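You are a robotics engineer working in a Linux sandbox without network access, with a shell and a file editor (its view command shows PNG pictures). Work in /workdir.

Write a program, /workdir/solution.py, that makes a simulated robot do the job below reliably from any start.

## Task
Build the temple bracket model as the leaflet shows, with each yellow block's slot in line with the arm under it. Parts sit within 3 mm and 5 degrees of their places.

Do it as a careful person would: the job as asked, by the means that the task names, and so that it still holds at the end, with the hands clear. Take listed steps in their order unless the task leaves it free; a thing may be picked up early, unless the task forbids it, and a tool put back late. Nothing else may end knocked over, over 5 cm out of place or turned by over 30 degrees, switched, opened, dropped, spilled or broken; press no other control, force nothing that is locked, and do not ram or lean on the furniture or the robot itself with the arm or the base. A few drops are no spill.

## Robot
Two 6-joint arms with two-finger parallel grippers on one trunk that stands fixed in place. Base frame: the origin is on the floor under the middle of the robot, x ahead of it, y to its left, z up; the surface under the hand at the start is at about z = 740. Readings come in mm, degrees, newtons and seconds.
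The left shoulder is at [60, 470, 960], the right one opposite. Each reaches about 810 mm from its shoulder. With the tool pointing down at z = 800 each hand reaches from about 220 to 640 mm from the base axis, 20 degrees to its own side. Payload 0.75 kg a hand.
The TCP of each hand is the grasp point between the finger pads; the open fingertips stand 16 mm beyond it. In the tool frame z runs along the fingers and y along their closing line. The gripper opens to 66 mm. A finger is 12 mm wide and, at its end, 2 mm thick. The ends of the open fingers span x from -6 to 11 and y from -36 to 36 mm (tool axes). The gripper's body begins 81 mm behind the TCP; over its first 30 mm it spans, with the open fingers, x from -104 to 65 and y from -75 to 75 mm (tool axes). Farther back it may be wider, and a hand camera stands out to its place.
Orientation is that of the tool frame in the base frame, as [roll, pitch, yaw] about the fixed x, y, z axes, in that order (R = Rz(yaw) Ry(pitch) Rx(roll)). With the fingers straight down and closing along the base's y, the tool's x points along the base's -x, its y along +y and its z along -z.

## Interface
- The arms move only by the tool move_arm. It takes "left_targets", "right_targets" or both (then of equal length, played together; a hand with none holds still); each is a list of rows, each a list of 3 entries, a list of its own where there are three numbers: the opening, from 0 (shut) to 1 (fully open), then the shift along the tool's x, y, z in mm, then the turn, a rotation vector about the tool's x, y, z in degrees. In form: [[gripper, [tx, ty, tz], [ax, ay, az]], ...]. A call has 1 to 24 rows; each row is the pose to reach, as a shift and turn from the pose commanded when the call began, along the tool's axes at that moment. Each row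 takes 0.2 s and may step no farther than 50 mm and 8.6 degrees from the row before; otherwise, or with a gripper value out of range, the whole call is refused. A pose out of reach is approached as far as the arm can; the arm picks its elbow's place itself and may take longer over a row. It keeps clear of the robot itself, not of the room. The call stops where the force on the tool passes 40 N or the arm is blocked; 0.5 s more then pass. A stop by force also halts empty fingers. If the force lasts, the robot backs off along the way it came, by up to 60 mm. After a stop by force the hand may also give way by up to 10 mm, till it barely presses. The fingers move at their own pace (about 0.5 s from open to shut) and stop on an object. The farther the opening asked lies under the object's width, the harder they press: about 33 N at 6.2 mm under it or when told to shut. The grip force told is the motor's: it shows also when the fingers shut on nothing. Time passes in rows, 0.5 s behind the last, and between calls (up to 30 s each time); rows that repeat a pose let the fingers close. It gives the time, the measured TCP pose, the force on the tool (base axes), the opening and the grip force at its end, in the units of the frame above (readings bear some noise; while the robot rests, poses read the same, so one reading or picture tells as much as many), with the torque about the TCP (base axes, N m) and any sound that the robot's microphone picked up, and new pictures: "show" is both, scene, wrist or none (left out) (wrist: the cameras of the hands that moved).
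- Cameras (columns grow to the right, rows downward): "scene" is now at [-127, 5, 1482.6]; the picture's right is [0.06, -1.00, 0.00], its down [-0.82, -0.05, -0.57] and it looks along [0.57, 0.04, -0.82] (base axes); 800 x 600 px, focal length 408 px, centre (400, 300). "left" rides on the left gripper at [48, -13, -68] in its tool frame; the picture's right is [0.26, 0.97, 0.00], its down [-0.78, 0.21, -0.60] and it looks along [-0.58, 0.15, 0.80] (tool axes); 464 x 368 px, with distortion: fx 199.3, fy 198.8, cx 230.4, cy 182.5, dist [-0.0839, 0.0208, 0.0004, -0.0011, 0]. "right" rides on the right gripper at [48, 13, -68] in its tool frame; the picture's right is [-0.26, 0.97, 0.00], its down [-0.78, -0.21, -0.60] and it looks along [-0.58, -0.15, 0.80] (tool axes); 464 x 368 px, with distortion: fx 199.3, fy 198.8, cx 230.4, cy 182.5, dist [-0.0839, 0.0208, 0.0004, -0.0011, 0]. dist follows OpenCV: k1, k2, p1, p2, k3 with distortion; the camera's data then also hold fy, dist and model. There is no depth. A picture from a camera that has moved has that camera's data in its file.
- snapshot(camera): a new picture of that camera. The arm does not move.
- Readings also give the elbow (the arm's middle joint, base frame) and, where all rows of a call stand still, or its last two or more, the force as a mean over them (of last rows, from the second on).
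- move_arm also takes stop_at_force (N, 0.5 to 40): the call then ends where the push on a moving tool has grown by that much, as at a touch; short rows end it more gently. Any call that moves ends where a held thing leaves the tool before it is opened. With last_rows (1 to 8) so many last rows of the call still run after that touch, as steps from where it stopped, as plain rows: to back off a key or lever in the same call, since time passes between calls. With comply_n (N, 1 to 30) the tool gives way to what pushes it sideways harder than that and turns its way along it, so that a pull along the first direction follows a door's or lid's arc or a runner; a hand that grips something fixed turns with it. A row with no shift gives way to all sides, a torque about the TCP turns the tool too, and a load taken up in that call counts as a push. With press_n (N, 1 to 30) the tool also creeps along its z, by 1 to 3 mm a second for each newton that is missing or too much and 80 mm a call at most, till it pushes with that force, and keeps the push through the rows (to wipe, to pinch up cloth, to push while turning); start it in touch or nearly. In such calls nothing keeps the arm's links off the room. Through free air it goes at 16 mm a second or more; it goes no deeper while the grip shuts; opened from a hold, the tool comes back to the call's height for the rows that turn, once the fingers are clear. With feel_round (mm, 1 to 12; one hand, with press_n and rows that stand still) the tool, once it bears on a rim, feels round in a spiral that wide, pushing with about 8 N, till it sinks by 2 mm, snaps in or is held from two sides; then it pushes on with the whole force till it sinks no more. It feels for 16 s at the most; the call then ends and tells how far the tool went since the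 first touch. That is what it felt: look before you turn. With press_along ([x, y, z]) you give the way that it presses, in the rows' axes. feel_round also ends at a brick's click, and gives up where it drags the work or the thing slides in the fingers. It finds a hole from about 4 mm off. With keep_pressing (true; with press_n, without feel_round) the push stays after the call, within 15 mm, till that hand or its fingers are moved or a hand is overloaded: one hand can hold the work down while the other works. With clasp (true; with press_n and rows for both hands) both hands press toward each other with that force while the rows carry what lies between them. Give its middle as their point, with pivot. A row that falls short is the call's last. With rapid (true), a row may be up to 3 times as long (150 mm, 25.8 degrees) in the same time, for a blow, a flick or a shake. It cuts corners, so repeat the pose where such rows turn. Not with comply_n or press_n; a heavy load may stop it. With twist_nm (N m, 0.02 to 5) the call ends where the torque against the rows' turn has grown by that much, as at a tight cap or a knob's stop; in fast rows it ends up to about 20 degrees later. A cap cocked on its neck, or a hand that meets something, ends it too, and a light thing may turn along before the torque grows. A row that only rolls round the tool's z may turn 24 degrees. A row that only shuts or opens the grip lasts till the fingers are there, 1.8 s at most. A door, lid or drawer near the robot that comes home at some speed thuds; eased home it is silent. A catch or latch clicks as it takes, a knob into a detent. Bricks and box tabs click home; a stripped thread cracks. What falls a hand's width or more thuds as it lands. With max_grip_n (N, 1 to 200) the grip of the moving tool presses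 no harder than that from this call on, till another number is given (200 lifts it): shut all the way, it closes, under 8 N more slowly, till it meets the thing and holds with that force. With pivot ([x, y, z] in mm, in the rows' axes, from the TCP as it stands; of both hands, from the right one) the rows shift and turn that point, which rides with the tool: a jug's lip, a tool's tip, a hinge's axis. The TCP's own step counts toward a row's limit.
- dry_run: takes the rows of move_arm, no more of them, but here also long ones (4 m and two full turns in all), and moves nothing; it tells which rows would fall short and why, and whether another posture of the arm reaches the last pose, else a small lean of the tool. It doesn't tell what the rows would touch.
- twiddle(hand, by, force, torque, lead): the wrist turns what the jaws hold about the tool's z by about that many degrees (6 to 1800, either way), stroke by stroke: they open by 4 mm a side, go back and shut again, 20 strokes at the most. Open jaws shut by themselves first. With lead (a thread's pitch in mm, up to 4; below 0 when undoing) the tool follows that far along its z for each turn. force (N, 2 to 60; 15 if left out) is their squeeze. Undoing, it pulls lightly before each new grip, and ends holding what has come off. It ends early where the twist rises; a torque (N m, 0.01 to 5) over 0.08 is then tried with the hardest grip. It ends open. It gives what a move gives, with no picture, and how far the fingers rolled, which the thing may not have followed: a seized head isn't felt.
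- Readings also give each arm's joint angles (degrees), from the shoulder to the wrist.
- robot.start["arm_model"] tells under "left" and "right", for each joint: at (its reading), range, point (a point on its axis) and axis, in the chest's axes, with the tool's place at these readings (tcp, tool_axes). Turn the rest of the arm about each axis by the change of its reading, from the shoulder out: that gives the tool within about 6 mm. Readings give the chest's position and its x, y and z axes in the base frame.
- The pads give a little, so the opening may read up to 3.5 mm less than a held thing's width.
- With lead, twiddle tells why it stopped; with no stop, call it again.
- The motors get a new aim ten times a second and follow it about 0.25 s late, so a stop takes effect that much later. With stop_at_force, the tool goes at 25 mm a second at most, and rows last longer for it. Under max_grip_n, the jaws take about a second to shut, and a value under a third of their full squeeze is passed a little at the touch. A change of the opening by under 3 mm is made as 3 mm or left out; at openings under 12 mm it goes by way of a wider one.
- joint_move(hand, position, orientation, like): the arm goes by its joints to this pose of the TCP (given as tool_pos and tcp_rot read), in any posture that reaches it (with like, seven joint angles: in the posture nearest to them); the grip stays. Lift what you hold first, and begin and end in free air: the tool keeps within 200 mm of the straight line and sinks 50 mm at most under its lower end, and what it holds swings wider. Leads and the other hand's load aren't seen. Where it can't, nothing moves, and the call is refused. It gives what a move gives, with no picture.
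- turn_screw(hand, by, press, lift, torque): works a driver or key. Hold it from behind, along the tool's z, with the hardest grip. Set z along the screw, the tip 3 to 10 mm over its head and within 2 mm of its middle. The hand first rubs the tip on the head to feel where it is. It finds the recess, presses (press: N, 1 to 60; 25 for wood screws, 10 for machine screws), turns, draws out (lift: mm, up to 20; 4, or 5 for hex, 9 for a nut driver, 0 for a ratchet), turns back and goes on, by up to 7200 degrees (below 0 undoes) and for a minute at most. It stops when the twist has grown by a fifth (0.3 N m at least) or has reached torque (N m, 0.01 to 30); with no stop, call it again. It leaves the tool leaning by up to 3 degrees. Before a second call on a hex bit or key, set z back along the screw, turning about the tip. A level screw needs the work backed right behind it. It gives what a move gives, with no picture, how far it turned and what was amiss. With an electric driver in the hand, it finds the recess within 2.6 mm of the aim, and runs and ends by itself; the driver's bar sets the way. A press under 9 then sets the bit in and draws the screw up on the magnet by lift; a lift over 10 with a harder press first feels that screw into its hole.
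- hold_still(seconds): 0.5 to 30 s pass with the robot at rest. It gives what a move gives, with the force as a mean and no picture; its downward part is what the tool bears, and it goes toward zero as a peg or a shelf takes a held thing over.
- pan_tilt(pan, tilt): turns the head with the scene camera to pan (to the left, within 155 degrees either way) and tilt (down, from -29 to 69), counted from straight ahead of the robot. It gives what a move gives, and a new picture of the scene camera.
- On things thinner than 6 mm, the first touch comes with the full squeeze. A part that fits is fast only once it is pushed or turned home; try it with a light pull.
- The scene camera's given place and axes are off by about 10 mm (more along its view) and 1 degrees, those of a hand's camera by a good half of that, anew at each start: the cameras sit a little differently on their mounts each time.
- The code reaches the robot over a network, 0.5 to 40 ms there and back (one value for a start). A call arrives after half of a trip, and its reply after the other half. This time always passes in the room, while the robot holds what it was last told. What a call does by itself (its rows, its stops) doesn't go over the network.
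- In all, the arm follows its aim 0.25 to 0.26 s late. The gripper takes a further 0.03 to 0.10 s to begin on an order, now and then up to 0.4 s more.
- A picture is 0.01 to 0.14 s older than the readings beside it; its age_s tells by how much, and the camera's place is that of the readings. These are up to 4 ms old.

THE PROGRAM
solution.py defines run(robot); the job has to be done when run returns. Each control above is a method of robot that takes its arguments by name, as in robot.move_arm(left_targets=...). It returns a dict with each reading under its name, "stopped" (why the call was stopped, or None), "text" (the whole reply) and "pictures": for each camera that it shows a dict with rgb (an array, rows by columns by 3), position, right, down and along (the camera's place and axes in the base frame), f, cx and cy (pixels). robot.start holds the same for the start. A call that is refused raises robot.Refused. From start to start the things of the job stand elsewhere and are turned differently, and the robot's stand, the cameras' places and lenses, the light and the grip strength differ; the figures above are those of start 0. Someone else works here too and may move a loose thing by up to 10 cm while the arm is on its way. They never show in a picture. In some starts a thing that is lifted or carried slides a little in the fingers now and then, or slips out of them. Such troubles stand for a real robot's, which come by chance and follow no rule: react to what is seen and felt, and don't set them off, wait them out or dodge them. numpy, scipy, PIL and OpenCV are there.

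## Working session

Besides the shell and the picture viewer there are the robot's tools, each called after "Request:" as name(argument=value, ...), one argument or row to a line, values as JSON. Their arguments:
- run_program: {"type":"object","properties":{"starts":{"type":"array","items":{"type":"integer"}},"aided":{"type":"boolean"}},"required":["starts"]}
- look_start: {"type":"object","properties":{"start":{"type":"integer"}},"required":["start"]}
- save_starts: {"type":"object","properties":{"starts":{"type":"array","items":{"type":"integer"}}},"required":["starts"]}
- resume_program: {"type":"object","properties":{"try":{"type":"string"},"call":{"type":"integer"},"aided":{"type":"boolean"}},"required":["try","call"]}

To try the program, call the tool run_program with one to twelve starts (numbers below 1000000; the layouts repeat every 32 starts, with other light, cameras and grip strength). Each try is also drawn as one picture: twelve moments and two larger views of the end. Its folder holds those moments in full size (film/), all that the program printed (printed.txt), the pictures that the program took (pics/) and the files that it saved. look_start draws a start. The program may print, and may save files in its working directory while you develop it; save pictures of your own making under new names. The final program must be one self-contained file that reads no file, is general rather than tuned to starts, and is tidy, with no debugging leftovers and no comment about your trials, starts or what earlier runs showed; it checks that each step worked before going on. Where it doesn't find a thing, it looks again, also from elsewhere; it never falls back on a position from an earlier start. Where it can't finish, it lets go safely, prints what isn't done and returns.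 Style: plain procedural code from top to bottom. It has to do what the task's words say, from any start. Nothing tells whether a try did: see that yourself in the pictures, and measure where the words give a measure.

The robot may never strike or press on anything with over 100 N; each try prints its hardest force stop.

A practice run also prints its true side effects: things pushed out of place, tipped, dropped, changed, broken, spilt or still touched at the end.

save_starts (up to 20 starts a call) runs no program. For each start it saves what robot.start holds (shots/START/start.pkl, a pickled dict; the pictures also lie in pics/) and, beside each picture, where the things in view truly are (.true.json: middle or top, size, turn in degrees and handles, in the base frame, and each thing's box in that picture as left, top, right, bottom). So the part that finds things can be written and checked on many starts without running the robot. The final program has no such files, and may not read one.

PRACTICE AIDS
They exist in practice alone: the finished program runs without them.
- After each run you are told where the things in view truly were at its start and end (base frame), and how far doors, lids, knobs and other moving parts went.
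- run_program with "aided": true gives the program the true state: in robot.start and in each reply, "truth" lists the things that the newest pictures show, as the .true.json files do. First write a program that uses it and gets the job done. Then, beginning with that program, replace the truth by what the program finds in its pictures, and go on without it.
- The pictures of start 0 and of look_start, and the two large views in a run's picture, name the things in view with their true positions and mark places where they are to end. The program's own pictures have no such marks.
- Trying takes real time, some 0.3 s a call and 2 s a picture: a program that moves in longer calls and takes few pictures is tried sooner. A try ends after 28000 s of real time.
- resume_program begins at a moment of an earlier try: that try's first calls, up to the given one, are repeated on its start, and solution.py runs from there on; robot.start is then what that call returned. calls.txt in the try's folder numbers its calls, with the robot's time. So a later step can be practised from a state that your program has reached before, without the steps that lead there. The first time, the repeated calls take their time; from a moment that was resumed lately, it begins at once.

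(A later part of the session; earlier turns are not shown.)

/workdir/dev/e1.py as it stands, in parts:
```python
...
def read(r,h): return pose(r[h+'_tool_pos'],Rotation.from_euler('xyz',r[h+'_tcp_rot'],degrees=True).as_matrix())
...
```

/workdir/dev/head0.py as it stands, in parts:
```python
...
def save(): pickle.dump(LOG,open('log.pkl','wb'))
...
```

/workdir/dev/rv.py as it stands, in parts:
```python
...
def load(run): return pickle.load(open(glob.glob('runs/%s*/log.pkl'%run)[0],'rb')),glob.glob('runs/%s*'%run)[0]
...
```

Request:
run_program(
  starts=[20,21,22,23,24,25,26,27,28,29,30,31],
)

```text
start 20: the program ran to its end; ended at 1336 s after 913 calls; force stops 0; side effects: none; picture: runs/036_start20/film.png
truly, at the start (base frame, mm): red column middle [320.0, -145.0, 789.0], turned -90.0 degrees; capital block middle [351.0, -265.0, 754.0], turned -91.0 degrees; short blue arm middle [342.0, 11.0, 753.0], turned -118.0 degrees; short green arm middle [305.0, 249.0, 753.0], turned -87.0 degrees; bearing block middle [398.0, -105.0, 749.0], turned -118.0 degrees; bearing block middle [389.0, -196.0, 749.0], turned -77.0 degrees; bearing block middle [334.0, -208.0, 749.0], turned -98.0 degrees; bearing block middle [392.0, -372.0, 749.0], turned -69.0 degrees; middle blue arm middle [357.0, 296.0, 753.0], turned -97.0 degrees; middle green arm middle [415.0, 259.0, 753.0], turned -95.0 degrees; bearing block middle [490.0, -66.0, 749.0], turned -103.0 degrees; bearing block middle [437.0, -172.0, 749.0], turned -83.0 degrees; bearing block middle [415.0, -256.0, 749.0], turned -90.0 degrees; bearing block middle [464.0, -236.0, 749.0], turned -80.0 degrees; long blue arm middle [470.0, 291.0, 753.0], turned -85.0 degrees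; long green arm middle [540.0, 292.0, 753.0], turned -101.0 degrees
truly, at the end (base frame, mm): red column middle [470.0, 30.0, 795.0], turned 0.0 degrees; capital block middle [470.0, 30.0, 842.0], turned -90.0 degrees; short blue arm middle [471.0, 30.0, 858.0], turned 90.0 degrees; short green arm middle [470.0, 31.0, 858.0], turned -179.0 degrees; bearing block middle [470.0, -10.0, 874.0], turned -89.0 degrees; bearing block middle [542.0, 31.0, 904.0], turned -179.0 degrees; bearing block middle [398.0, 30.0, 904.0], turned -180.0 degrees; bearing block middle [366.0, 31.0, 934.0], turned -180.0 degrees; middle blue arm middle [470.0, 31.0, 888.0], turned -90.0 degrees; middle green arm middle [470.0, 31.0, 888.0], turned 1.0 degrees; bearing block middle [431.0, 30.0, 874.0], turned 0.0 degrees; bearing block middle [573.0, 32.0, 934.0], turned -179.0 degrees; bearing block middle [470.0, 103.0, 904.0], turned -90.0 degrees; long blue arm middle [470.0, 31.0, 918.0], turned -90.0 degrees; long green arm middle [470.0, 31.0, 918.0], turned -180.0 degrees; bearing block middle [470.0, 70.0, 874.0], turned 90.0 degrees
the model is built

start 21: the program ran to its end; ended at 1333 s after 885 calls; force stops 0; side effects: none; picture: runs/036_start21/film.png
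truly, at the start (base frame, mm): red column middle [320.0, -145.0, 789.0], turned -90.0 degrees; capital block middle [338.0, -261.0, 754.0], turned -119.0 degrees; short blue arm middle [303.0, 10.0, 753.0], turned -56.0 degrees; short green arm middle [298.0, 263.0, 753.0], turned -87.0 degrees; bearing block middle [424.0, -107.0, 749.0], turned -96.0 degrees; bearing block middle [416.0, -219.0, 749.0], turned -96.0 degrees; bearing block middle [410.0, -283.0, 749.0], turned -86.0 degrees; bearing block middle [428.0, -357.0, 749.0], turned -90.0 degrees; middle blue arm middle [348.0, 287.0, 753.0], turned -94.0 degrees; middle green arm middle [396.0, 269.0, 753.0], turned -90.0 degrees; bearing block middle [560.0, -70.0, 749.0], turned -55.0 degrees; bearing block middle [481.0, -195.0, 749.0], turned -94.0 degrees; bearing block middle [588.0, -203.0, 749.0], turned -105.0 degrees; bearing block middle [591.0, -343.0, 749.0], turned -117.0 degrees; long blue arm middle [444.0, 292.0, 753.0], turned -94.0 degrees; long green arm middle [500.0, 337.0, 753.0], turned -96.0 degrees
truly, at the end (base frame, mm): red column middle [470.0, 30.0, 795.0], turned 0.0 degrees; capital block middle [470.0, 30.0, 842.0], turned -1.0 degrees; short blue arm middle [470.0, 30.0, 858.0], turned -91.0 degrees; short green arm middle [470.0, 30.0, 858.0], turned -1.0 degrees; bearing block middle [470.0, -10.0, 874.0], turned -90.0 degrees; bearing block middle [469.0, -43.0, 904.0], turned -91.0 degrees; bearing block middle [573.0, 29.0, 934.0], turned -2.0 degrees; bearing block middle [470.0, 133.0, 934.0], turned 90.0 degrees; middle blue arm middle [470.0, 29.0, 888.0], turned -91.0 degrees; middle green arm middle [470.0, 29.0, 888.0], turned 0.0 degrees; bearing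 block middle [543.0, 30.0, 904.0], turned -180.0 degrees; bearing block middle [470.0, 101.0, 904.0], turned 89.0 degrees; bearing block middle [366.0, 29.0, 934.0], turned 180.0 degrees; long blue arm middle [469.0, 29.0, 918.0], turned -91.0 degrees; long green arm middle [470.0, 29.0, 918.0], turned -180.0 degrees; bearing block middle [430.0, 30.0, 874.0], turned 0.0 degrees
the model is built

start 22: the program ran to its end; ended at 1584 s after 1069 calls; force stops 0; side effects: none; picture: runs/036_start22/film.png
truly, at the start (base frame, mm): red column middle [370.0, -95.0, 789.0], turned -90.0 degrees; capital block middle [339.0, -203.0, 754.0], turned -89.0 degrees; short blue arm middle [376.0, 10.0, 753.0], turned -102.0 degrees; short green arm middle [336.0, 265.0, 753.0], turned -81.0 degrees; bearing block middle [517.0, -28.0, 749.0], turned -108.0 degrees; bearing block middle [432.0, -73.0, 749.0], turned -62.0 degrees; bearing block middle [408.0, -165.0, 749.0], turned -103.0 degrees; bearing block middle [433.0, -277.0, 749.0], turned -67.0 degrees; middle blue arm middle [385.0, 301.0, 753.0], turned -92.0 degrees; middle green arm middle [442.0, 365.0, 753.0], turned -84.0 degrees; bearing block middle [624.0, -23.0, 749.0], turned -92.0 degrees; bearing block middle [532.0, -145.0, 749.0], turned -122.0 degrees; bearing block middle [499.0, -215.0, 749.0], turned -91.0 degrees; bearing block middle [525.0, -306.0, 749.0], turned -110.0 degrees; long blue arm middle [521.0, 360.0, 753.0], turned -86.0 degrees; long green arm middle [575.0, 314.0, 753.0], turned -85.0 degrees
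truly, at the end (base frame, mm): red column middle [520.0, 80.0, 795.0], turned 0.0 degrees; capital block middle [520.0, 80.0, 842.0], turned -91.0 degrees; short blue arm middle [520.0, 80.0, 858.0], turned -91.0 degrees; bearing block middle [480.0, 80.0, 874.0], turned 0.0 degrees; bearing block middle [521.0, 152.0, 904.0], turned 89.0 degrees; bearing block middle [518.0, -25.0, 934.0], turned 90.0 degrees; middle blue arm middle [520.0, 80.0, 888.0], turned -91.0 degrees; middle green arm middle [520.0, 80.0, 888.0], turned 0.0 degrees; bearing block middle [519.0, 40.0, 874.0], turned -91.0 degrees; bearing block middle [592.0, 79.0, 904.0], turned 180.0 degrees; bearing block middle [625.0, 80.0, 934.0], turned 180.0 degrees; bearing block middle [416.0, 81.0, 934.0], turned -180.0 degrees; long blue arm middle [520.0, 80.0, 918.0], turned -91.0 degrees; long green arm middle [520.0, 80.0, 918.0], turned 0.0 degrees; bearing block middle [521.0, 120.0, 874.0], turned -91.0 degrees; bearing block middle [519.0, 8.0, 904.0], turned -91.0 degrees
the model is built

start 23: the program ran to its end; ended at 1148 s after 847 calls; force stops 0; side effects: none; picture: runs/036_start23/film.png
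truly, at the start (base frame, mm): red column middle [320.0, -245.0, 789.0], turned -90.0 degrees; capital block middle [349.0, -331.0, 754.0], turned -97.0 degrees; short blue arm middle [306.0, 3.0, 753.0], turned -62.0 degrees; short green arm middle [286.0, 123.0, 753.0], turned -93.0 degrees; bearing block middle [343.0, -128.0, 749.0], turned -67.0 degrees; bearing block middle [416.0, -308.0, 749.0], turned -113.0 degrees; bearing block middle [409.0, -383.0, 749.0], turned -88.0 degrees; bearing block middle [527.0, -480.0, 749.0], turned -115.0 degrees; middle blue arm middle [339.0, 184.0, 753.0], turned -89.0 degrees; middle green arm middle [404.0, 159.0, 753.0], turned -90.0 degrees; bearing block middle [574.0, -202.0, 749.0], turned -78.0 degrees; bearing block middle [415.0, -194.0, 749.0], turned -78.0 degrees; bearing block middle [390.0, -250.0, 749.0], turned -117.0 degrees; bearing block middle [347.0, -457.0, 749.0], turned -127.0 degrees; long blue arm middle [455.0, 189.0, 753.0], turned -82.0 degrees; long green arm middle [516.0, 225.0, 753.0], turned -94.0 degrees
truly, at the end (base frame, mm): red column middle [470.0, -70.0, 795.0], turned 180.0 degrees; capital block middle [470.0, -70.0, 842.0], turned 0.0 degrees; short blue arm middle [469.0, -70.0, 858.0], turned -90.0 degrees; short green arm middle [470.0, -70.0, 858.0], turned 179.0 degrees; bearing block middle [470.0, -30.0, 874.0], turned -90.0 degrees; bearing block middle [470.0, 2.0, 904.0], turned -91.0 degrees; bearing block middle [469.0, -175.0, 934.0], turned 89.0 degrees; bearing block middle [366.0, -70.0, 934.0], turned 180.0 degrees; middle blue arm middle [469.0, -70.0, 888.0], turned -91.0 degrees; middle green arm middle [469.0, -70.0, 888.0], turned 179.0 degrees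; bearing block middle [541.0, -71.0, 904.0], turned 179.0 degrees; bearing block middle [469.0, -110.0, 874.0], turned 90.0 degrees; bearing block middle [469.0, -142.0, 904.0], turned -91.0 degrees; bearing block middle [470.0, 33.0, 934.0], turned 89.0 degrees; long blue arm middle [470.0, -70.0, 918.0], turned -91.0 degrees; long green arm middle [470.0, -70.0, 918.0], turned 0.0 degrees
the model is built

start 24: the program ran to its end; ended at 1465 s after 1038 calls; force stops 0; side effects: none; picture: runs/036_start24/film.png
truly, at the start (base frame, mm): red column middle [320.0, -145.0, 789.0], turned -90.0 degrees; capital block middle [347.0, -243.0, 754.0], turned -106.0 degrees; short blue arm middle [288.0, 3.0, 753.0], turned -107.0 degrees; short green arm middle [275.0, 256.0, 753.0], turned -93.0 degrees; bearing block middle [410.0, -92.0, 749.0], turned -60.0 degrees; bearing block middle [392.0, -174.0, 749.0], turned -84.0 degrees; bearing block middle [429.0, -253.0, 749.0], turned -90.0 degrees; bearing block middle [372.0, -353.0, 749.0], turned -84.0 degrees; middle blue arm middle [359.0, 252.0, 753.0], turned -93.0 degrees; middle green arm middle [405.0, 246.0, 753.0], turned -93.0 degrees; bearing block middle [470.0, -152.0, 749.0], turned -98.0 degrees; bearing block middle [534.0, -105.0, 749.0], turned -82.0 degrees; bearing block middle [594.0, -167.0, 749.0], turned -57.0 degrees; bearing block middle [454.0, -329.0, 749.0], turned -60.0 degrees; long blue arm middle [449.0, 257.0, 753.0], turned -91.0 degrees; long green arm middle [500.0, 296.0, 753.0], turned -96.0 degrees
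truly, at the end (base frame, mm): red column middle [470.0, 30.0, 795.0], turned 0.0 degrees; capital block middle [470.0, 30.0, 842.0], turned 0.0 degrees; short blue arm middle [471.0, 29.0, 858.0], turned -90.0 degrees; short green arm middle [471.0, 29.0, 858.0], turned -180.0 degrees; bearing block middle [470.0, -10.0, 874.0], turned -90.0 degrees; bearing block middle [542.0, 29.0, 904.0], turned 0.0 degrees; bearing block middle [470.0, 101.0, 904.0], turned 90.0 degrees; bearing block middle [366.0, 29.0, 934.0], turned 180.0 degrees; middle blue arm middle [470.0, 29.0, 888.0], turned -90.0 degrees; bearing block middle [431.0, 29.0, 874.0], turned -180.0 degrees; bearing block middle [470.0, 69.0, 874.0], turned 90.0 degrees; bearing block middle [470.0, -43.0, 904.0], turned -90.0 degrees; bearing block middle [470.0, -75.0, 934.0], turned -90.0 degrees; long blue arm middle [470.0, 29.0, 918.0], turned -90.0 degrees; long green arm middle [470.0, 29.0, 918.0], turned -180.0 degrees; bearing block middle [510.0, 29.0, 874.0], turned -180.0 degrees
the model is built

start 25: the program ran to its end; ended at 1398 s after 950 calls; force stops 0; side effects: none; picture: runs/036_start25/film.png
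truly, at the start (base frame, mm): red column middle [320.0, -145.0, 789.0], turned -90.0 degrees; capital block middle [330.0, -234.0, 754.0], turned -116.0 degrees; short blue arm middle [359.0, 82.0, 753.0], turned -68.0 degrees; short green arm middle [280.0, 240.0, 753.0], turned -93.0 degrees; bearing block middle [521.0, -68.0, 749.0], turned -129.0 degrees; bearing block middle [390.0, -124.0, 749.0], turned -62.0 degrees; bearing block middle [400.0, -254.0, 749.0], turned -91.0 degrees; bearing block middle [369.0, -307.0, 749.0], turned -57.0 degrees; middle blue arm middle [353.0, 309.0, 753.0], turned -86.0 degrees; middle green arm middle [410.0, 300.0, 753.0], turned -103.0 degrees; bearing block middle [475.0, -151.0, 749.0], turned -63.0 degrees; bearing block middle [449.0, -222.0, 749.0], turned -95.0 degrees; bearing block middle [479.0, -283.0, 749.0], turned -86.0 degrees; bearing block middle [404.0, -373.0, 749.0], turned -91.0 degrees; long blue arm middle [491.0, 237.0, 753.0], turned -91.0 degrees; long green arm middle [528.0, 278.0, 753.0], turned -92.0 degrees
truly, at the end (base frame, mm): red column middle [470.0, 30.0, 795.0], turned 0.0 degrees; capital block middle [470.0, 30.0, 842.0], turned 0.0 degrees; short blue arm middle [470.0, 30.0, 858.0], turned -90.0 degrees; short green arm middle [470.0, 30.0, 858.0], turned -180.0 degrees; bearing block middle [470.0, 70.0, 874.0], turned -90.0 degrees; bearing block middle [470.0, 102.0, 904.0], turned 90.0 degrees; bearing block middle [470.0, -74.0, 934.0], turned 90.0 degrees; middle blue arm middle [470.0, 30.0, 888.0], turned -90.0 degrees; middle green arm middle [470.0, 30.0, 888.0], turned 0.0 degrees; bearing block middle [430.0, 30.0, 874.0], turned -180.0 degrees; bearing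 block middle [470.0, -41.0, 904.0], turned -90.0 degrees; bearing block middle [574.0, 31.0, 934.0], turned 1.0 degrees; bearing block middle [366.0, 30.0, 934.0], turned -180.0 degrees; long blue arm middle [470.0, 30.0, 918.0], turned -90.0 degrees; long green arm middle [470.0, 30.0, 918.0], turned 0.0 degrees; bearing block middle [542.0, 31.0, 904.0], turned 0.0 degrees
the left hand has no free way; looking again
the model is built

start 26: the program ran to its end; ended at 1407 s after 989 calls; force stops 0; side effects: none; picture: runs/036_start26/film.png
truly, at the start (base frame, mm): red column middle [320.0, -145.0, 789.0], turned -90.0 degrees; capital block middle [301.0, -255.0, 754.0], turned -82.0 degrees; short blue arm middle [280.0, 136.0, 753.0], turned -75.0 degrees; short green arm middle [275.0, 271.0, 753.0], turned -85.0 degrees; bearing block middle [295.0, -19.0, 749.0], turned -102.0 degrees; bearing block middle [375.0, -193.0, 749.0], turned -104.0 degrees; bearing block middle [403.0, -242.0, 749.0], turned -90.0 degrees; bearing block middle [366.0, -328.0, 749.0], turned -85.0 degrees; middle blue arm middle [362.0, 268.0, 753.0], turned -95.0 degrees; middle green arm middle [437.0, 236.0, 753.0], turned -94.0 degrees; bearing block middle [481.0, -108.0, 749.0], turned -64.0 degrees; bearing block middle [424.0, -140.0, 749.0], turned -73.0 degrees; bearing block middle [422.0, -292.0, 749.0], turned -81.0 degrees; bearing block middle [586.0, -288.0, 749.0], turned -114.0 degrees; long blue arm middle [496.0, 249.0, 753.0], turned -100.0 degrees; long green arm middle [587.0, 204.0, 753.0], turned -78.0 degrees
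truly, at the end (base frame, mm): red column middle [470.0, 30.0, 795.0], turned 0.0 degrees; capital block middle [470.0, 30.0, 842.0], turned -89.0 degrees; short blue arm middle [470.0, 30.0, 858.0], turned -90.0 degrees; bearing block middle [431.0, 29.0, 874.0], turned 0.0 degrees; bearing block middle [470.0, -43.0, 904.0], turned -90.0 degrees; bearing block middle [399.0, 29.0, 904.0], turned 0.0 degrees; bearing block middle [470.0, 133.0, 934.0], turned -90.0 degrees; middle blue arm middle [470.0, 30.0, 888.0], turned -90.0 degrees; middle green arm middle [470.0, 29.0, 888.0], turned 0.0 degrees; bearing block middle [471.0, -11.0, 874.0], turned -90.0 degrees; bearing block middle [470.0, 69.0, 874.0], turned -90.0 degrees; bearing block middle [575.0, 29.0, 934.0], turned -1.0 degrees; bearing block middle [470.0, -75.0, 934.0], turned -90.0 degrees; long blue arm middle [470.0, 29.0, 918.0], turned -90.0 degrees; long green arm middle [471.0, 29.0, 918.0], turned 0.0 degrees; bearing block middle [510.0, 30.0, 874.0], turned 0.0 degrees
the left hand has no free way; looking again
the model is built

start 27: the program ran to its end; ended at 1446 s after 991 calls; force stops 0; side effects: none; picture: runs/036_start27/film.png
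truly, at the start (base frame, mm): red column middle [320.0, -145.0, 789.0], turned -90.0 degrees; capital block middle [347.0, -300.0, 754.0], turned -110.0 degrees; short blue arm middle [358.0, 38.0, 753.0], turned -56.0 degrees; short green arm middle [291.0, 254.0, 753.0], turned -95.0 degrees; bearing block middle [392.0, -126.0, 749.0], turned -111.0 degrees; bearing block middle [514.0, -85.0, 749.0], turned -117.0 degrees; bearing block middle [418.0, -273.0, 749.0], turned -95.0 degrees; bearing block middle [411.0, -356.0, 749.0], turned -100.0 degrees; middle blue arm middle [343.0, 306.0, 753.0], turned -95.0 degrees; middle green arm middle [404.0, 248.0, 753.0], turned -90.0 degrees; bearing block middle [408.0, -187.0, 749.0], turned -113.0 degrees; bearing block middle [461.0, -129.0, 749.0], turned -113.0 degrees; bearing block middle [476.0, -236.0, 749.0], turned -109.0 degrees; bearing block middle [464.0, -328.0, 749.0], turned -88.0 degrees; long blue arm middle [453.0, 300.0, 753.0], turned -90.0 degrees; long green arm middle [491.0, 347.0, 753.0], turned -88.0 degrees
truly, at the end (base frame, mm): red column middle [470.0, 30.0, 795.0], turned 0.0 degrees; capital block middle [470.0, 30.0, 842.0], turned -1.0 degrees; short blue arm middle [470.0, 31.0, 858.0], turned -91.0 degrees; short green arm middle [470.0, 30.0, 858.0], turned 180.0 degrees; bearing block middle [471.0, 70.0, 874.0], turned -91.0 degrees; bearing block middle [398.0, 29.0, 904.0], turned -180.0 degrees; bearing block middle [366.0, 29.0, 934.0], turned -180.0 degrees; middle blue arm middle [470.0, 30.0, 888.0], turned -91.0 degrees; middle green arm middle [470.0, 30.0, 888.0], turned 0.0 degrees; bearing block middle [542.0, 31.0, 904.0], turned -179.0 degrees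; bearing block middle [469.0, -9.0, 874.0], turned -91.0 degrees; bearing block middle [471.0, 102.0, 904.0], turned 89.0 degrees; bearing block middle [468.0, -74.0, 934.0], turned 90.0 degrees; long blue arm middle [470.0, 30.0, 918.0], turned 89.0 degrees; long green arm middle [470.0, 30.0, 918.0], turned 1.0 degrees; bearing block middle [430.0, 30.0, 874.0], turned -180.0 degrees
the left hand has no free way; looking again
the model is built

start 28: the program ran to its end; ended at 1370 s after 906 calls; force stops 0; side effects: none; picture: runs/036_start28/film.png
truly, at the start (base frame, mm): red column middle [320.0, -145.0, 789.0], turned -90.0 degrees; capital block middle [309.0, -274.0, 754.0], turned -98.0 degrees; short blue arm middle [340.0, 103.0, 753.0], turned -82.0 degrees; short green arm middle [266.0, 224.0, 753.0], turned -84.0 degrees; bearing block middle [373.0, -110.0, 749.0], turned -58.0 degrees; bearing block middle [368.0, -213.0, 749.0], turned -98.0 degrees; bearing block middle [417.0, -273.0, 749.0], turned -112.0 degrees; bearing block middle [407.0, -359.0, 749.0], turned -54.0 degrees; middle blue arm middle [367.0, 302.0, 753.0], turned -94.0 degrees; middle green arm middle [434.0, 246.0, 753.0], turned -90.0 degrees; bearing block middle [548.0, -89.0, 749.0], turned -75.0 degrees; bearing block middle [461.0, -153.0, 749.0], turned -78.0 degrees; bearing block middle [476.0, -240.0, 749.0], turned -64.0 degrees; bearing block middle [586.0, -209.0, 749.0], turned -61.0 degrees; long blue arm middle [477.0, 287.0, 753.0], turned -90.0 degrees; long green arm middle [531.0, 283.0, 753.0], turned -100.0 degrees
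truly, at the end (base frame, mm): red column middle [470.0, 30.0, 795.0], turned 0.0 degrees; capital block middle [470.0, 30.0, 842.0], turned 180.0 degrees; short blue arm middle [470.0, 30.0, 858.0], turned -91.0 degrees; short green arm middle [470.0, 30.0, 858.0], turned -180.0 degrees; bearing block middle [469.0, -10.0, 874.0], turned -91.0 degrees; bearing block middle [469.0, -42.0, 904.0], turned -91.0 degrees; bearing block middle [574.0, 29.0, 934.0], turned -1.0 degrees; bearing block middle [367.0, 31.0, 934.0], turned 0.0 degrees; middle blue arm middle [470.0, 30.0, 888.0], turned -91.0 degrees; middle green arm middle [470.0, 30.0, 888.0], turned 0.0 degrees; bearing block middle [470.0, 70.0, 874.0], turned 89.0 degrees; bearing block middle [398.0, 30.0, 904.0], turned 0.0 degrees; bearing block middle [471.0, 102.0, 904.0], turned -91.0 degrees; long blue arm middle [470.0, 30.0, 918.0], turned -91.0 degrees; long green arm middle [470.0, 30.0, 918.0], turned 0.0 degrees; bearing block middle [542.0, 30.0, 904.0], turned 0.0 degrees
the right hand has no free way; looking again
the model is built

start 29: the program ran to its end; ended at 1612 s after 1045 calls; force stops 0; side effects: none; picture: runs/036_start29/film.png
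truly, at the start (base frame, mm): red column middle [370.0, -95.0, 789.0], turned -90.0 degrees; capital block middle [387.0, -218.0, 754.0], turned -69.0 degrees; short blue arm middle [356.0, 83.0, 753.0], turned -100.0 degrees; short green arm middle [336.0, 326.0, 753.0], turned -86.0 degrees; bearing block middle [473.0, -68.0, 749.0], turned -89.0 degrees; bearing block middle [431.0, -153.0, 749.0], turned -102.0 degrees; bearing block middle [448.0, -209.0, 749.0], turned -96.0 degrees; bearing block middle [550.0, -332.0, 749.0], turned -98.0 degrees; middle blue arm middle [393.0, 245.0, 753.0], turned -90.0 degrees; middle green arm middle [445.0, 317.0, 753.0], turned -92.0 degrees; bearing block middle [597.0, -33.0, 749.0], turned -84.0 degrees; bearing block middle [514.0, -126.0, 749.0], turned -96.0 degrees; bearing block middle [644.0, -97.0, 749.0], turned -56.0 degrees; bearing block middle [451.0, -324.0, 749.0], turned -92.0 degrees; long blue arm middle [490.0, 385.0, 753.0], turned -92.0 degrees; long green arm middle [548.0, 352.0, 753.0], turned -88.0 degrees
truly, at the end (base frame, mm): red column middle [520.0, 80.0, 795.0], turned 0.0 degrees; capital block middle [520.0, 80.0, 842.0], turned -180.0 degrees; short blue arm middle [520.0, 80.0, 858.0], turned -90.0 degrees; bearing block middle [520.0, 40.0, 874.0], turned -90.0 degrees; bearing block middle [520.0, 9.0, 904.0], turned -90.0 degrees; bearing block middle [449.0, 81.0, 904.0], turned 0.0 degrees; bearing block middle [416.0, 80.0, 934.0], turned 180.0 degrees; middle blue arm middle [520.0, 80.0, 888.0], turned -90.0 degrees; middle green arm middle [520.0, 80.0, 888.0], turned 0.0 degrees; bearing block middle [625.0, 81.0, 934.0], turned 0.0 degrees; bearing block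 middle [520.0, 119.0, 874.0], turned 90.0 degrees; bearing block middle [520.0, 184.0, 934.0], turned 90.0 degrees; long blue arm middle [520.0, 81.0, 918.0], turned -90.0 degrees; long green arm middle [520.0, 80.0, 918.0], turned 0.0 degrees; bearing block middle [592.0, 81.0, 904.0], turned 0.0 degrees; bearing block middle [520.0, 152.0, 904.0], turned 90.0 degrees
the model is built

start 30: the program ran to its end; ended at 1130 s after 811 calls; force stops 0; side effects: none; picture: runs/036_start30/film.png
truly, at the start (base frame, mm): red column middle [320.0, -245.0, 789.0], turned -90.0 degrees; capital block middle [303.0, -367.0, 754.0], turned -64.0 degrees; short blue arm middle [309.0, -75.0, 753.0], turned -94.0 degrees; short green arm middle [281.0, 144.0, 753.0], turned -98.0 degrees; bearing block middle [417.0, -230.0, 749.0], turned -123.0 degrees; bearing block middle [419.0, -317.0, 749.0], turned -79.0 degrees; bearing block middle [387.0, -370.0, 749.0], turned -82.0 degrees; bearing block middle [391.0, -427.0, 749.0], turned -52.0 degrees; middle blue arm middle [344.0, 188.0, 753.0], turned -96.0 degrees; middle green arm middle [404.0, 109.0, 753.0], turned -98.0 degrees; bearing block middle [550.0, -195.0, 749.0], turned -71.0 degrees; bearing block middle [484.0, -275.0, 749.0], turned -93.0 degrees; bearing block middle [592.0, -282.0, 749.0], turned -114.0 degrees; bearing block middle [486.0, -434.0, 749.0], turned -78.0 degrees; long blue arm middle [468.0, 157.0, 753.0], turned -84.0 degrees; long green arm middle [522.0, 223.0, 753.0], turned -88.0 degrees
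truly, at the end (base frame, mm): red column middle [470.0, -70.0, 795.0], turned -180.0 degrees; capital block middle [470.0, -70.0, 842.0], turned -180.0 degrees; short blue arm middle [470.0, -70.0, 858.0], turned -90.0 degrees; short green arm middle [470.0, -70.0, 858.0], turned -180.0 degrees; bearing block middle [470.0, -109.0, 874.0], turned -90.0 degrees; bearing block middle [399.0, -70.0, 904.0], turned 180.0 degrees; bearing block middle [471.0, -174.0, 934.0], turned 90.0 degrees; bearing block middle [366.0, -69.0, 934.0], turned -180.0 degrees; middle blue arm middle [470.0, -70.0, 888.0], turned -90.0 degrees; middle green arm middle [470.0, -70.0, 888.0], turned 180.0 degrees; bearing block middle [510.0, -71.0, 874.0], turned 0.0 degrees; bearing block middle [431.0, -70.0, 874.0], turned -180.0 degrees; bearing block middle [470.0, -142.0, 904.0], turned -90.0 degrees; bearing block middle [469.0, 34.0, 934.0], turned 90.0 degrees; long blue arm middle [470.0, -70.0, 918.0], turned -90.0 degrees; long green arm middle [470.0, -70.0, 918.0], turned 0.0 degrees
the model is built

start 31: the program ran to its end; ended at 1332 s after 913 calls; force stops 0; side effects: none; picture: runs/036_start31/film.png
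truly, at the start (base frame, mm): red column middle [320.0, -145.0, 789.0], turned -90.0 degrees; capital block middle [303.0, -261.0, 754.0], turned -78.0 degrees; short blue arm middle [369.0, -23.0, 753.0], turned -97.0 degrees; short green arm middle [278.0, 256.0, 753.0], turned -98.0 degrees; bearing block middle [423.0, -152.0, 749.0], turned -89.0 degrees; bearing block middle [531.0, -92.0, 749.0], turned -113.0 degrees; bearing block middle [426.0, -258.0, 749.0], turned -95.0 degrees; bearing block middle [408.0, -210.0, 749.0], turned -84.0 degrees; middle blue arm middle [339.0, 269.0, 753.0], turned -94.0 degrees; middle green arm middle [391.0, 144.0, 753.0], turned -92.0 degrees; bearing block middle [440.0, -85.0, 749.0], turned -74.0 degrees; bearing block middle [596.0, -138.0, 749.0], turned -73.0 degrees; bearing block middle [478.0, -236.0, 749.0], turned -92.0 degrees; bearing block middle [378.0, -368.0, 749.0], turned -108.0 degrees; long blue arm middle [443.0, 306.0, 753.0], turned -90.0 degrees; long green arm middle [554.0, 227.0, 753.0], turned -101.0 degrees
truly, at the end (base frame, mm): red column middle [470.0, 30.0, 795.0], turned 0.0 degrees; capital block middle [470.0, 30.0, 842.0], turned -90.0 degrees; short blue arm middle [470.0, 30.0, 858.0], turned -90.0 degrees; short green arm middle [470.0, 30.0, 858.0], turned 0.0 degrees; bearing block middle [430.0, 29.0, 874.0], turned -180.0 degrees; bearing block middle [470.0, -10.0, 874.0], turned -90.0 degrees; bearing block middle [398.0, 29.0, 904.0], turned -180.0 degrees; bearing block middle [470.0, -42.0, 904.0], turned -90.0 degrees; middle blue arm middle [470.0, 30.0, 888.0], turned -90.0 degrees; middle green arm middle [470.0, 30.0, 888.0], turned 0.0 degrees; bearing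 block middle [541.0, 30.0, 904.0], turned 0.0 degrees; bearing block middle [470.0, 101.0, 904.0], turned -90.0 degrees; bearing block middle [366.0, 29.0, 934.0], turned 179.0 degrees; long blue arm middle [470.0, 29.0, 918.0], turned -90.0 degrees; long green arm middle [470.0, 29.0, 918.0], turned 0.0 degrees; bearing block middle [470.0, 69.0, 874.0], turned 90.0 degrees
the block 9 is not where it was; looking again
the model is built
```

```bash
cd /workdir && cmp solution.py final_v1.py.bak && echo same; ls runs | tail -15; ls runs/036_start20 runs/036_start20/film
```

```text
same
035_start145
035_start146
035_start147
036_start20
036_start21
036_start22
036_start23
036_start24
036_start25
036_start26
036_start27
036_start28
036_start29
036_start30
036_start31
runs/036_start20:
calls.txt
film
film.png
pics
printed.txt
solution.py

runs/036_start20/film:
00_0s.png
01_46s.png
02_77s.png
03_127s.png
04_210s.png
05_335s.png
06_462s.png
07_638s.png
08_786s.png
09_972s.png
10_1147s.png
11_1336s.png
```

View /workdir/runs/036_start20/film.png

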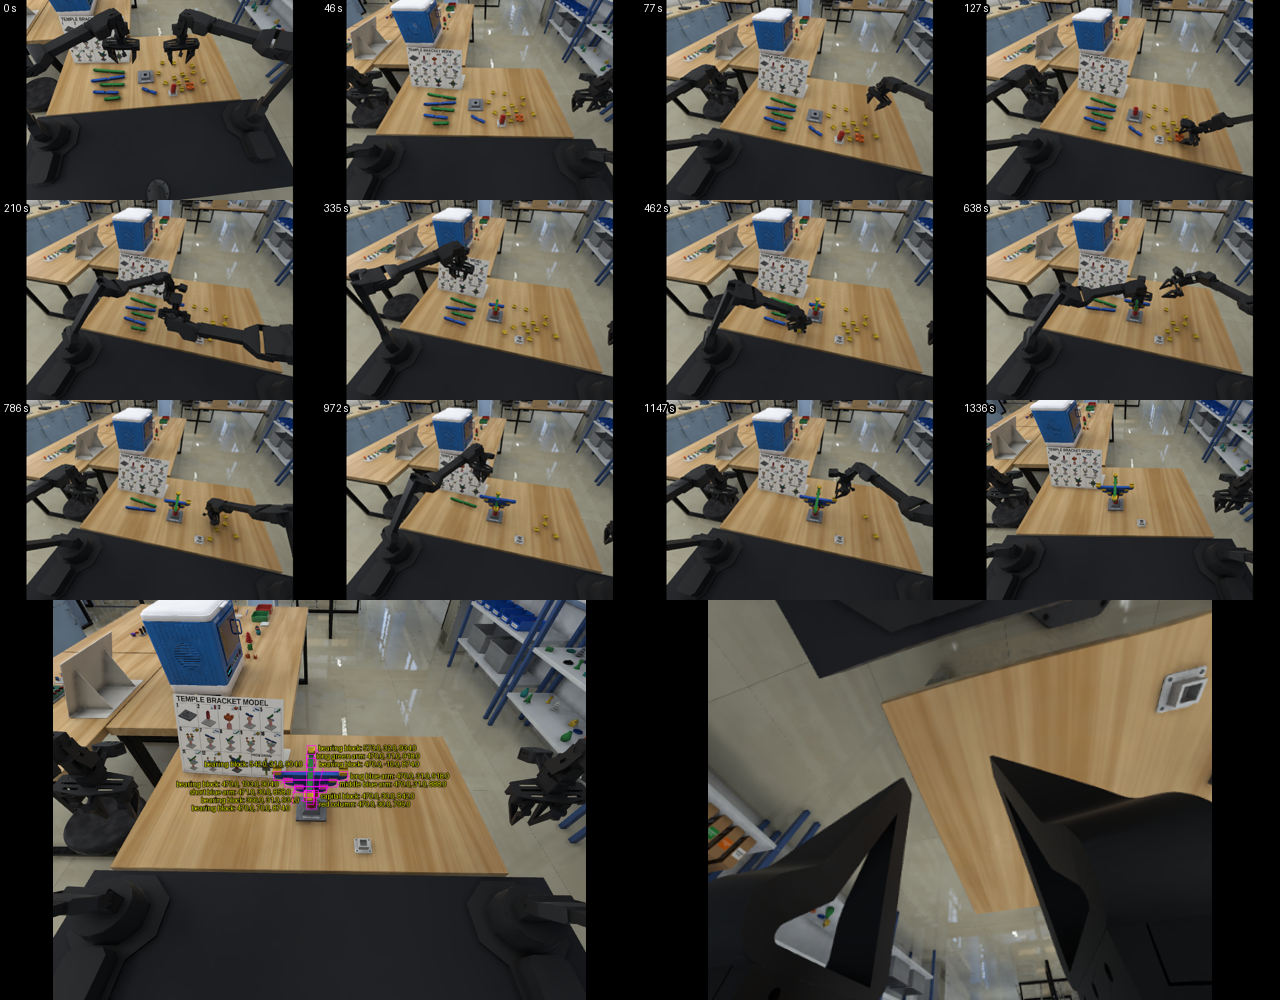

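```bash
cd /workdir && python3 -c "
from PIL import Image
im=Image.open('runs/036_start20/film.png'); print(im.size)
im=Image.open('runs/036_start20/film/11_1336s.png'); print(im.size)
"; ls runs/036_start20/pics | tail; cat runs/036_start20/printed.txt | tail -30
```

```text
(1280, 1000)
(640, 400)
961_right.json
961_right.png
962_left.json
962_left.png
966_right.json
966_right.png
967_left.json
967_left.png
973_scene.json
973_scene.png
the model is built
```

```bash
cd /workdir && cat > /tmp/mont.py <<'E'
import glob,json,numpy as np,cv2
from PIL import Image,ImageDraw
full=[];crops=[]
for s in range(20,32):
    fs=sorted(glob.glob(f'runs/036_start{s}/pics/*_scene.png'),key=lambda p:int(p.split('/')[-1].split('_')[0]))
    f=fs[-1]
    im=Image.open(f).convert('RGB')
    j=json.load(open(f[:-4]+'.json'))
    if s==20: print(j)
    print(s,f,len(open(f'runs/036_start{s}/calls.txt').read().splitlines()))
    t=im.resize((400,300)); ImageDraw.Draw(t).text((4,4),str(s),fill=(255,255,0)); full.append(t)
M=Image.new('RGB',(1600,900))
for i,t in enumerate(full): M.paste(t,(400*(i%4),300*(i//4)))
M.save('/tmp/end_full.png')
E
python3 /tmp/mont.py; ls runs/036_start20/pics | sort -n | tail -40 | grep png
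```

```text
{'position': [-120.4, 0.1, 1490.5], 'right': [0.001, -1.0, 0.0], 'down': [-0.7666, -0.0008, -0.6421], 'along': [0.6421, 0.0007, -0.7666], 'f': 392.0, 'cx': 400.0, 'cy': 300.0, 'age_s': 0.039}
20 runs/036_start20/pics/973_scene.png 913
21 runs/036_start21/pics/944_scene.png 885
22 runs/036_start22/pics/1131_scene.png 1069
23 runs/036_start23/pics/902_scene.png 847
24 runs/036_start24/pics/1099_scene.png 1038
25 runs/036_start25/pics/1010_scene.png 950
26 runs/036_start26/pics/1051_scene.png 989
27 runs/036_start27/pics/1052_scene.png 991
28 runs/036_start28/pics/965_scene.png 906
29 runs/036_start29/pics/1107_scene.png 1045
30 runs/036_start30/pics/866_scene.png 811
31 runs/036_start31/pics/971_scene.png 913
912_left.png
914_left.png
918_left.png
923_right.png
925_right.png
930_right.png
934_right.png
939_right.png
942_left.png
952_right.png
953_left.png
955_right.png
956_left.png
958_right.png
959_left.png
961_right.png
962_left.png
966_right.png
967_left.png
973_scene.png
```

View /tmp/end_full.png

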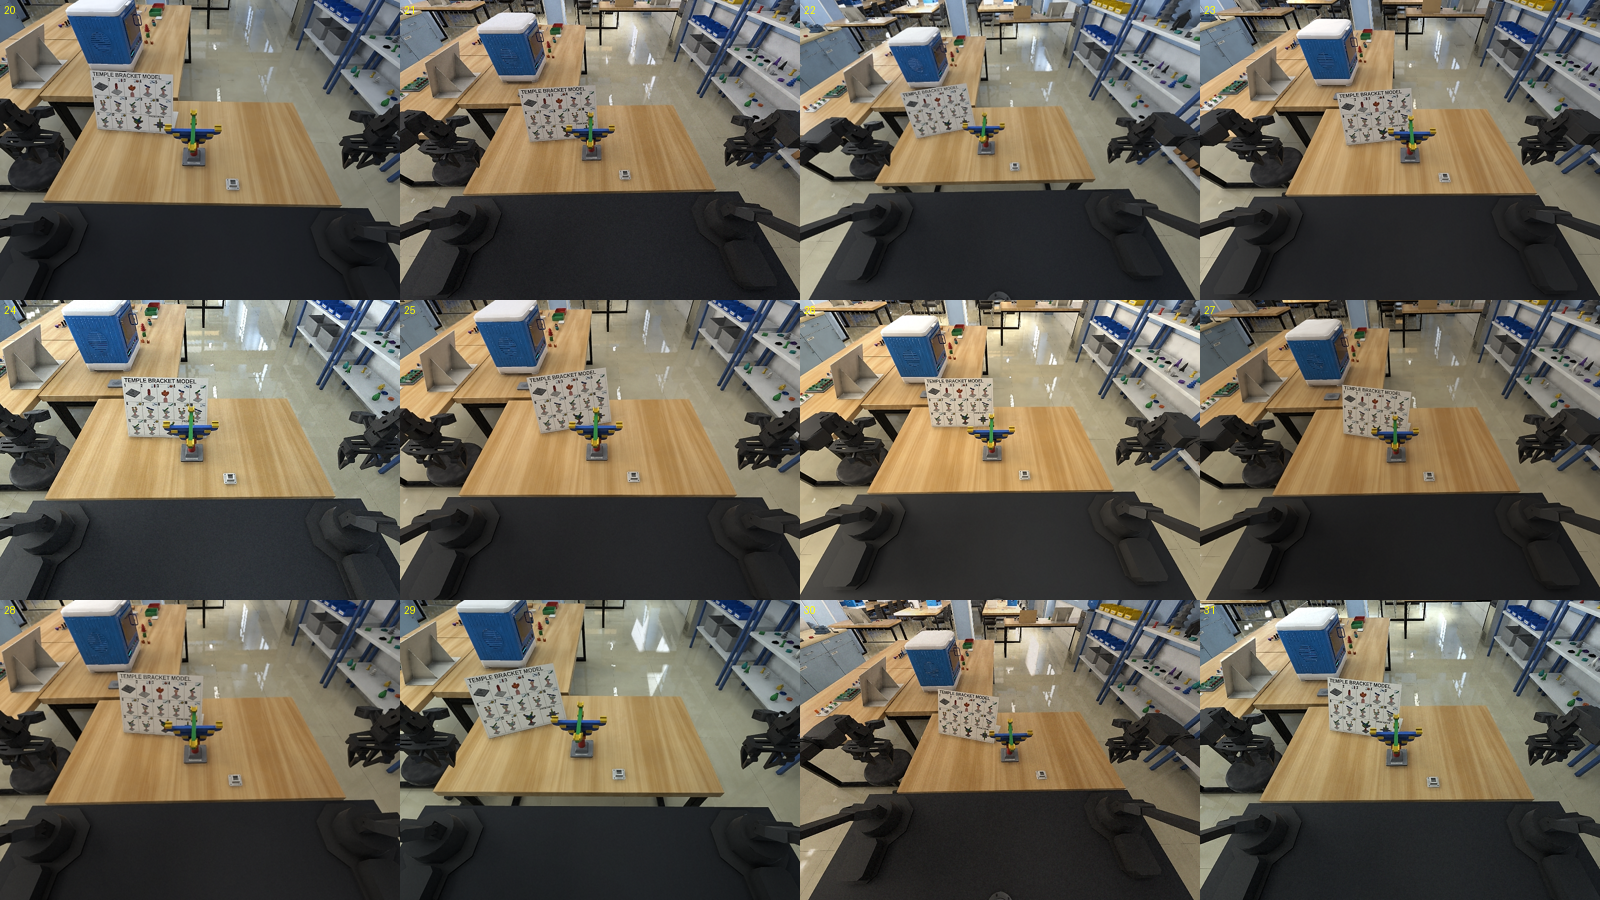

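```bash
cd /workdir && cat > /tmp/mont2.py <<'E'
import glob,json,numpy as np,cv2
from PIL import Image,ImageDraw
key=lambda p:int(p.split('/')[-1].split('_')[0])
for name,rng in (('a',range(20,26)),('b',range(26,32))):
    M=Image.new('RGB',(464*4,368*3))
    i=0
    for s in rng:
        for h in ('left','right'):
            f=sorted(glob.glob(f'runs/036_start{s}/pics/*_{h}.png'),key=key)[-1]
            t=Image.open(f).convert('RGB'); ImageDraw.Draw(t).text((4,4),f'{s} {f.split("/")[-1]}',fill=(255,255,0))
            M.paste(t,(464*(i%4),368*(i//4))); i+=1
    M.save(f'/tmp/end_{name}.png')
E
python3 /tmp/mont2.py; for s in $(seq 20 31); do echo "== $s"; cat runs/036_start$s/printed.txt; done
```

```text
== 20
the model is built
== 21
the model is built
== 22
the model is built
== 23
the model is built
== 24
the model is built
== 25
the left hand has no free way; looking again
the model is built
== 26
the left hand has no free way; looking again
the model is built
== 27
the left hand has no free way; looking again
the model is built
== 28
the right hand has no free way; looking again
the model is built
== 29
the model is built
== 30
the model is built
== 31
the block 9 is not where it was; looking again
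the model is built
```

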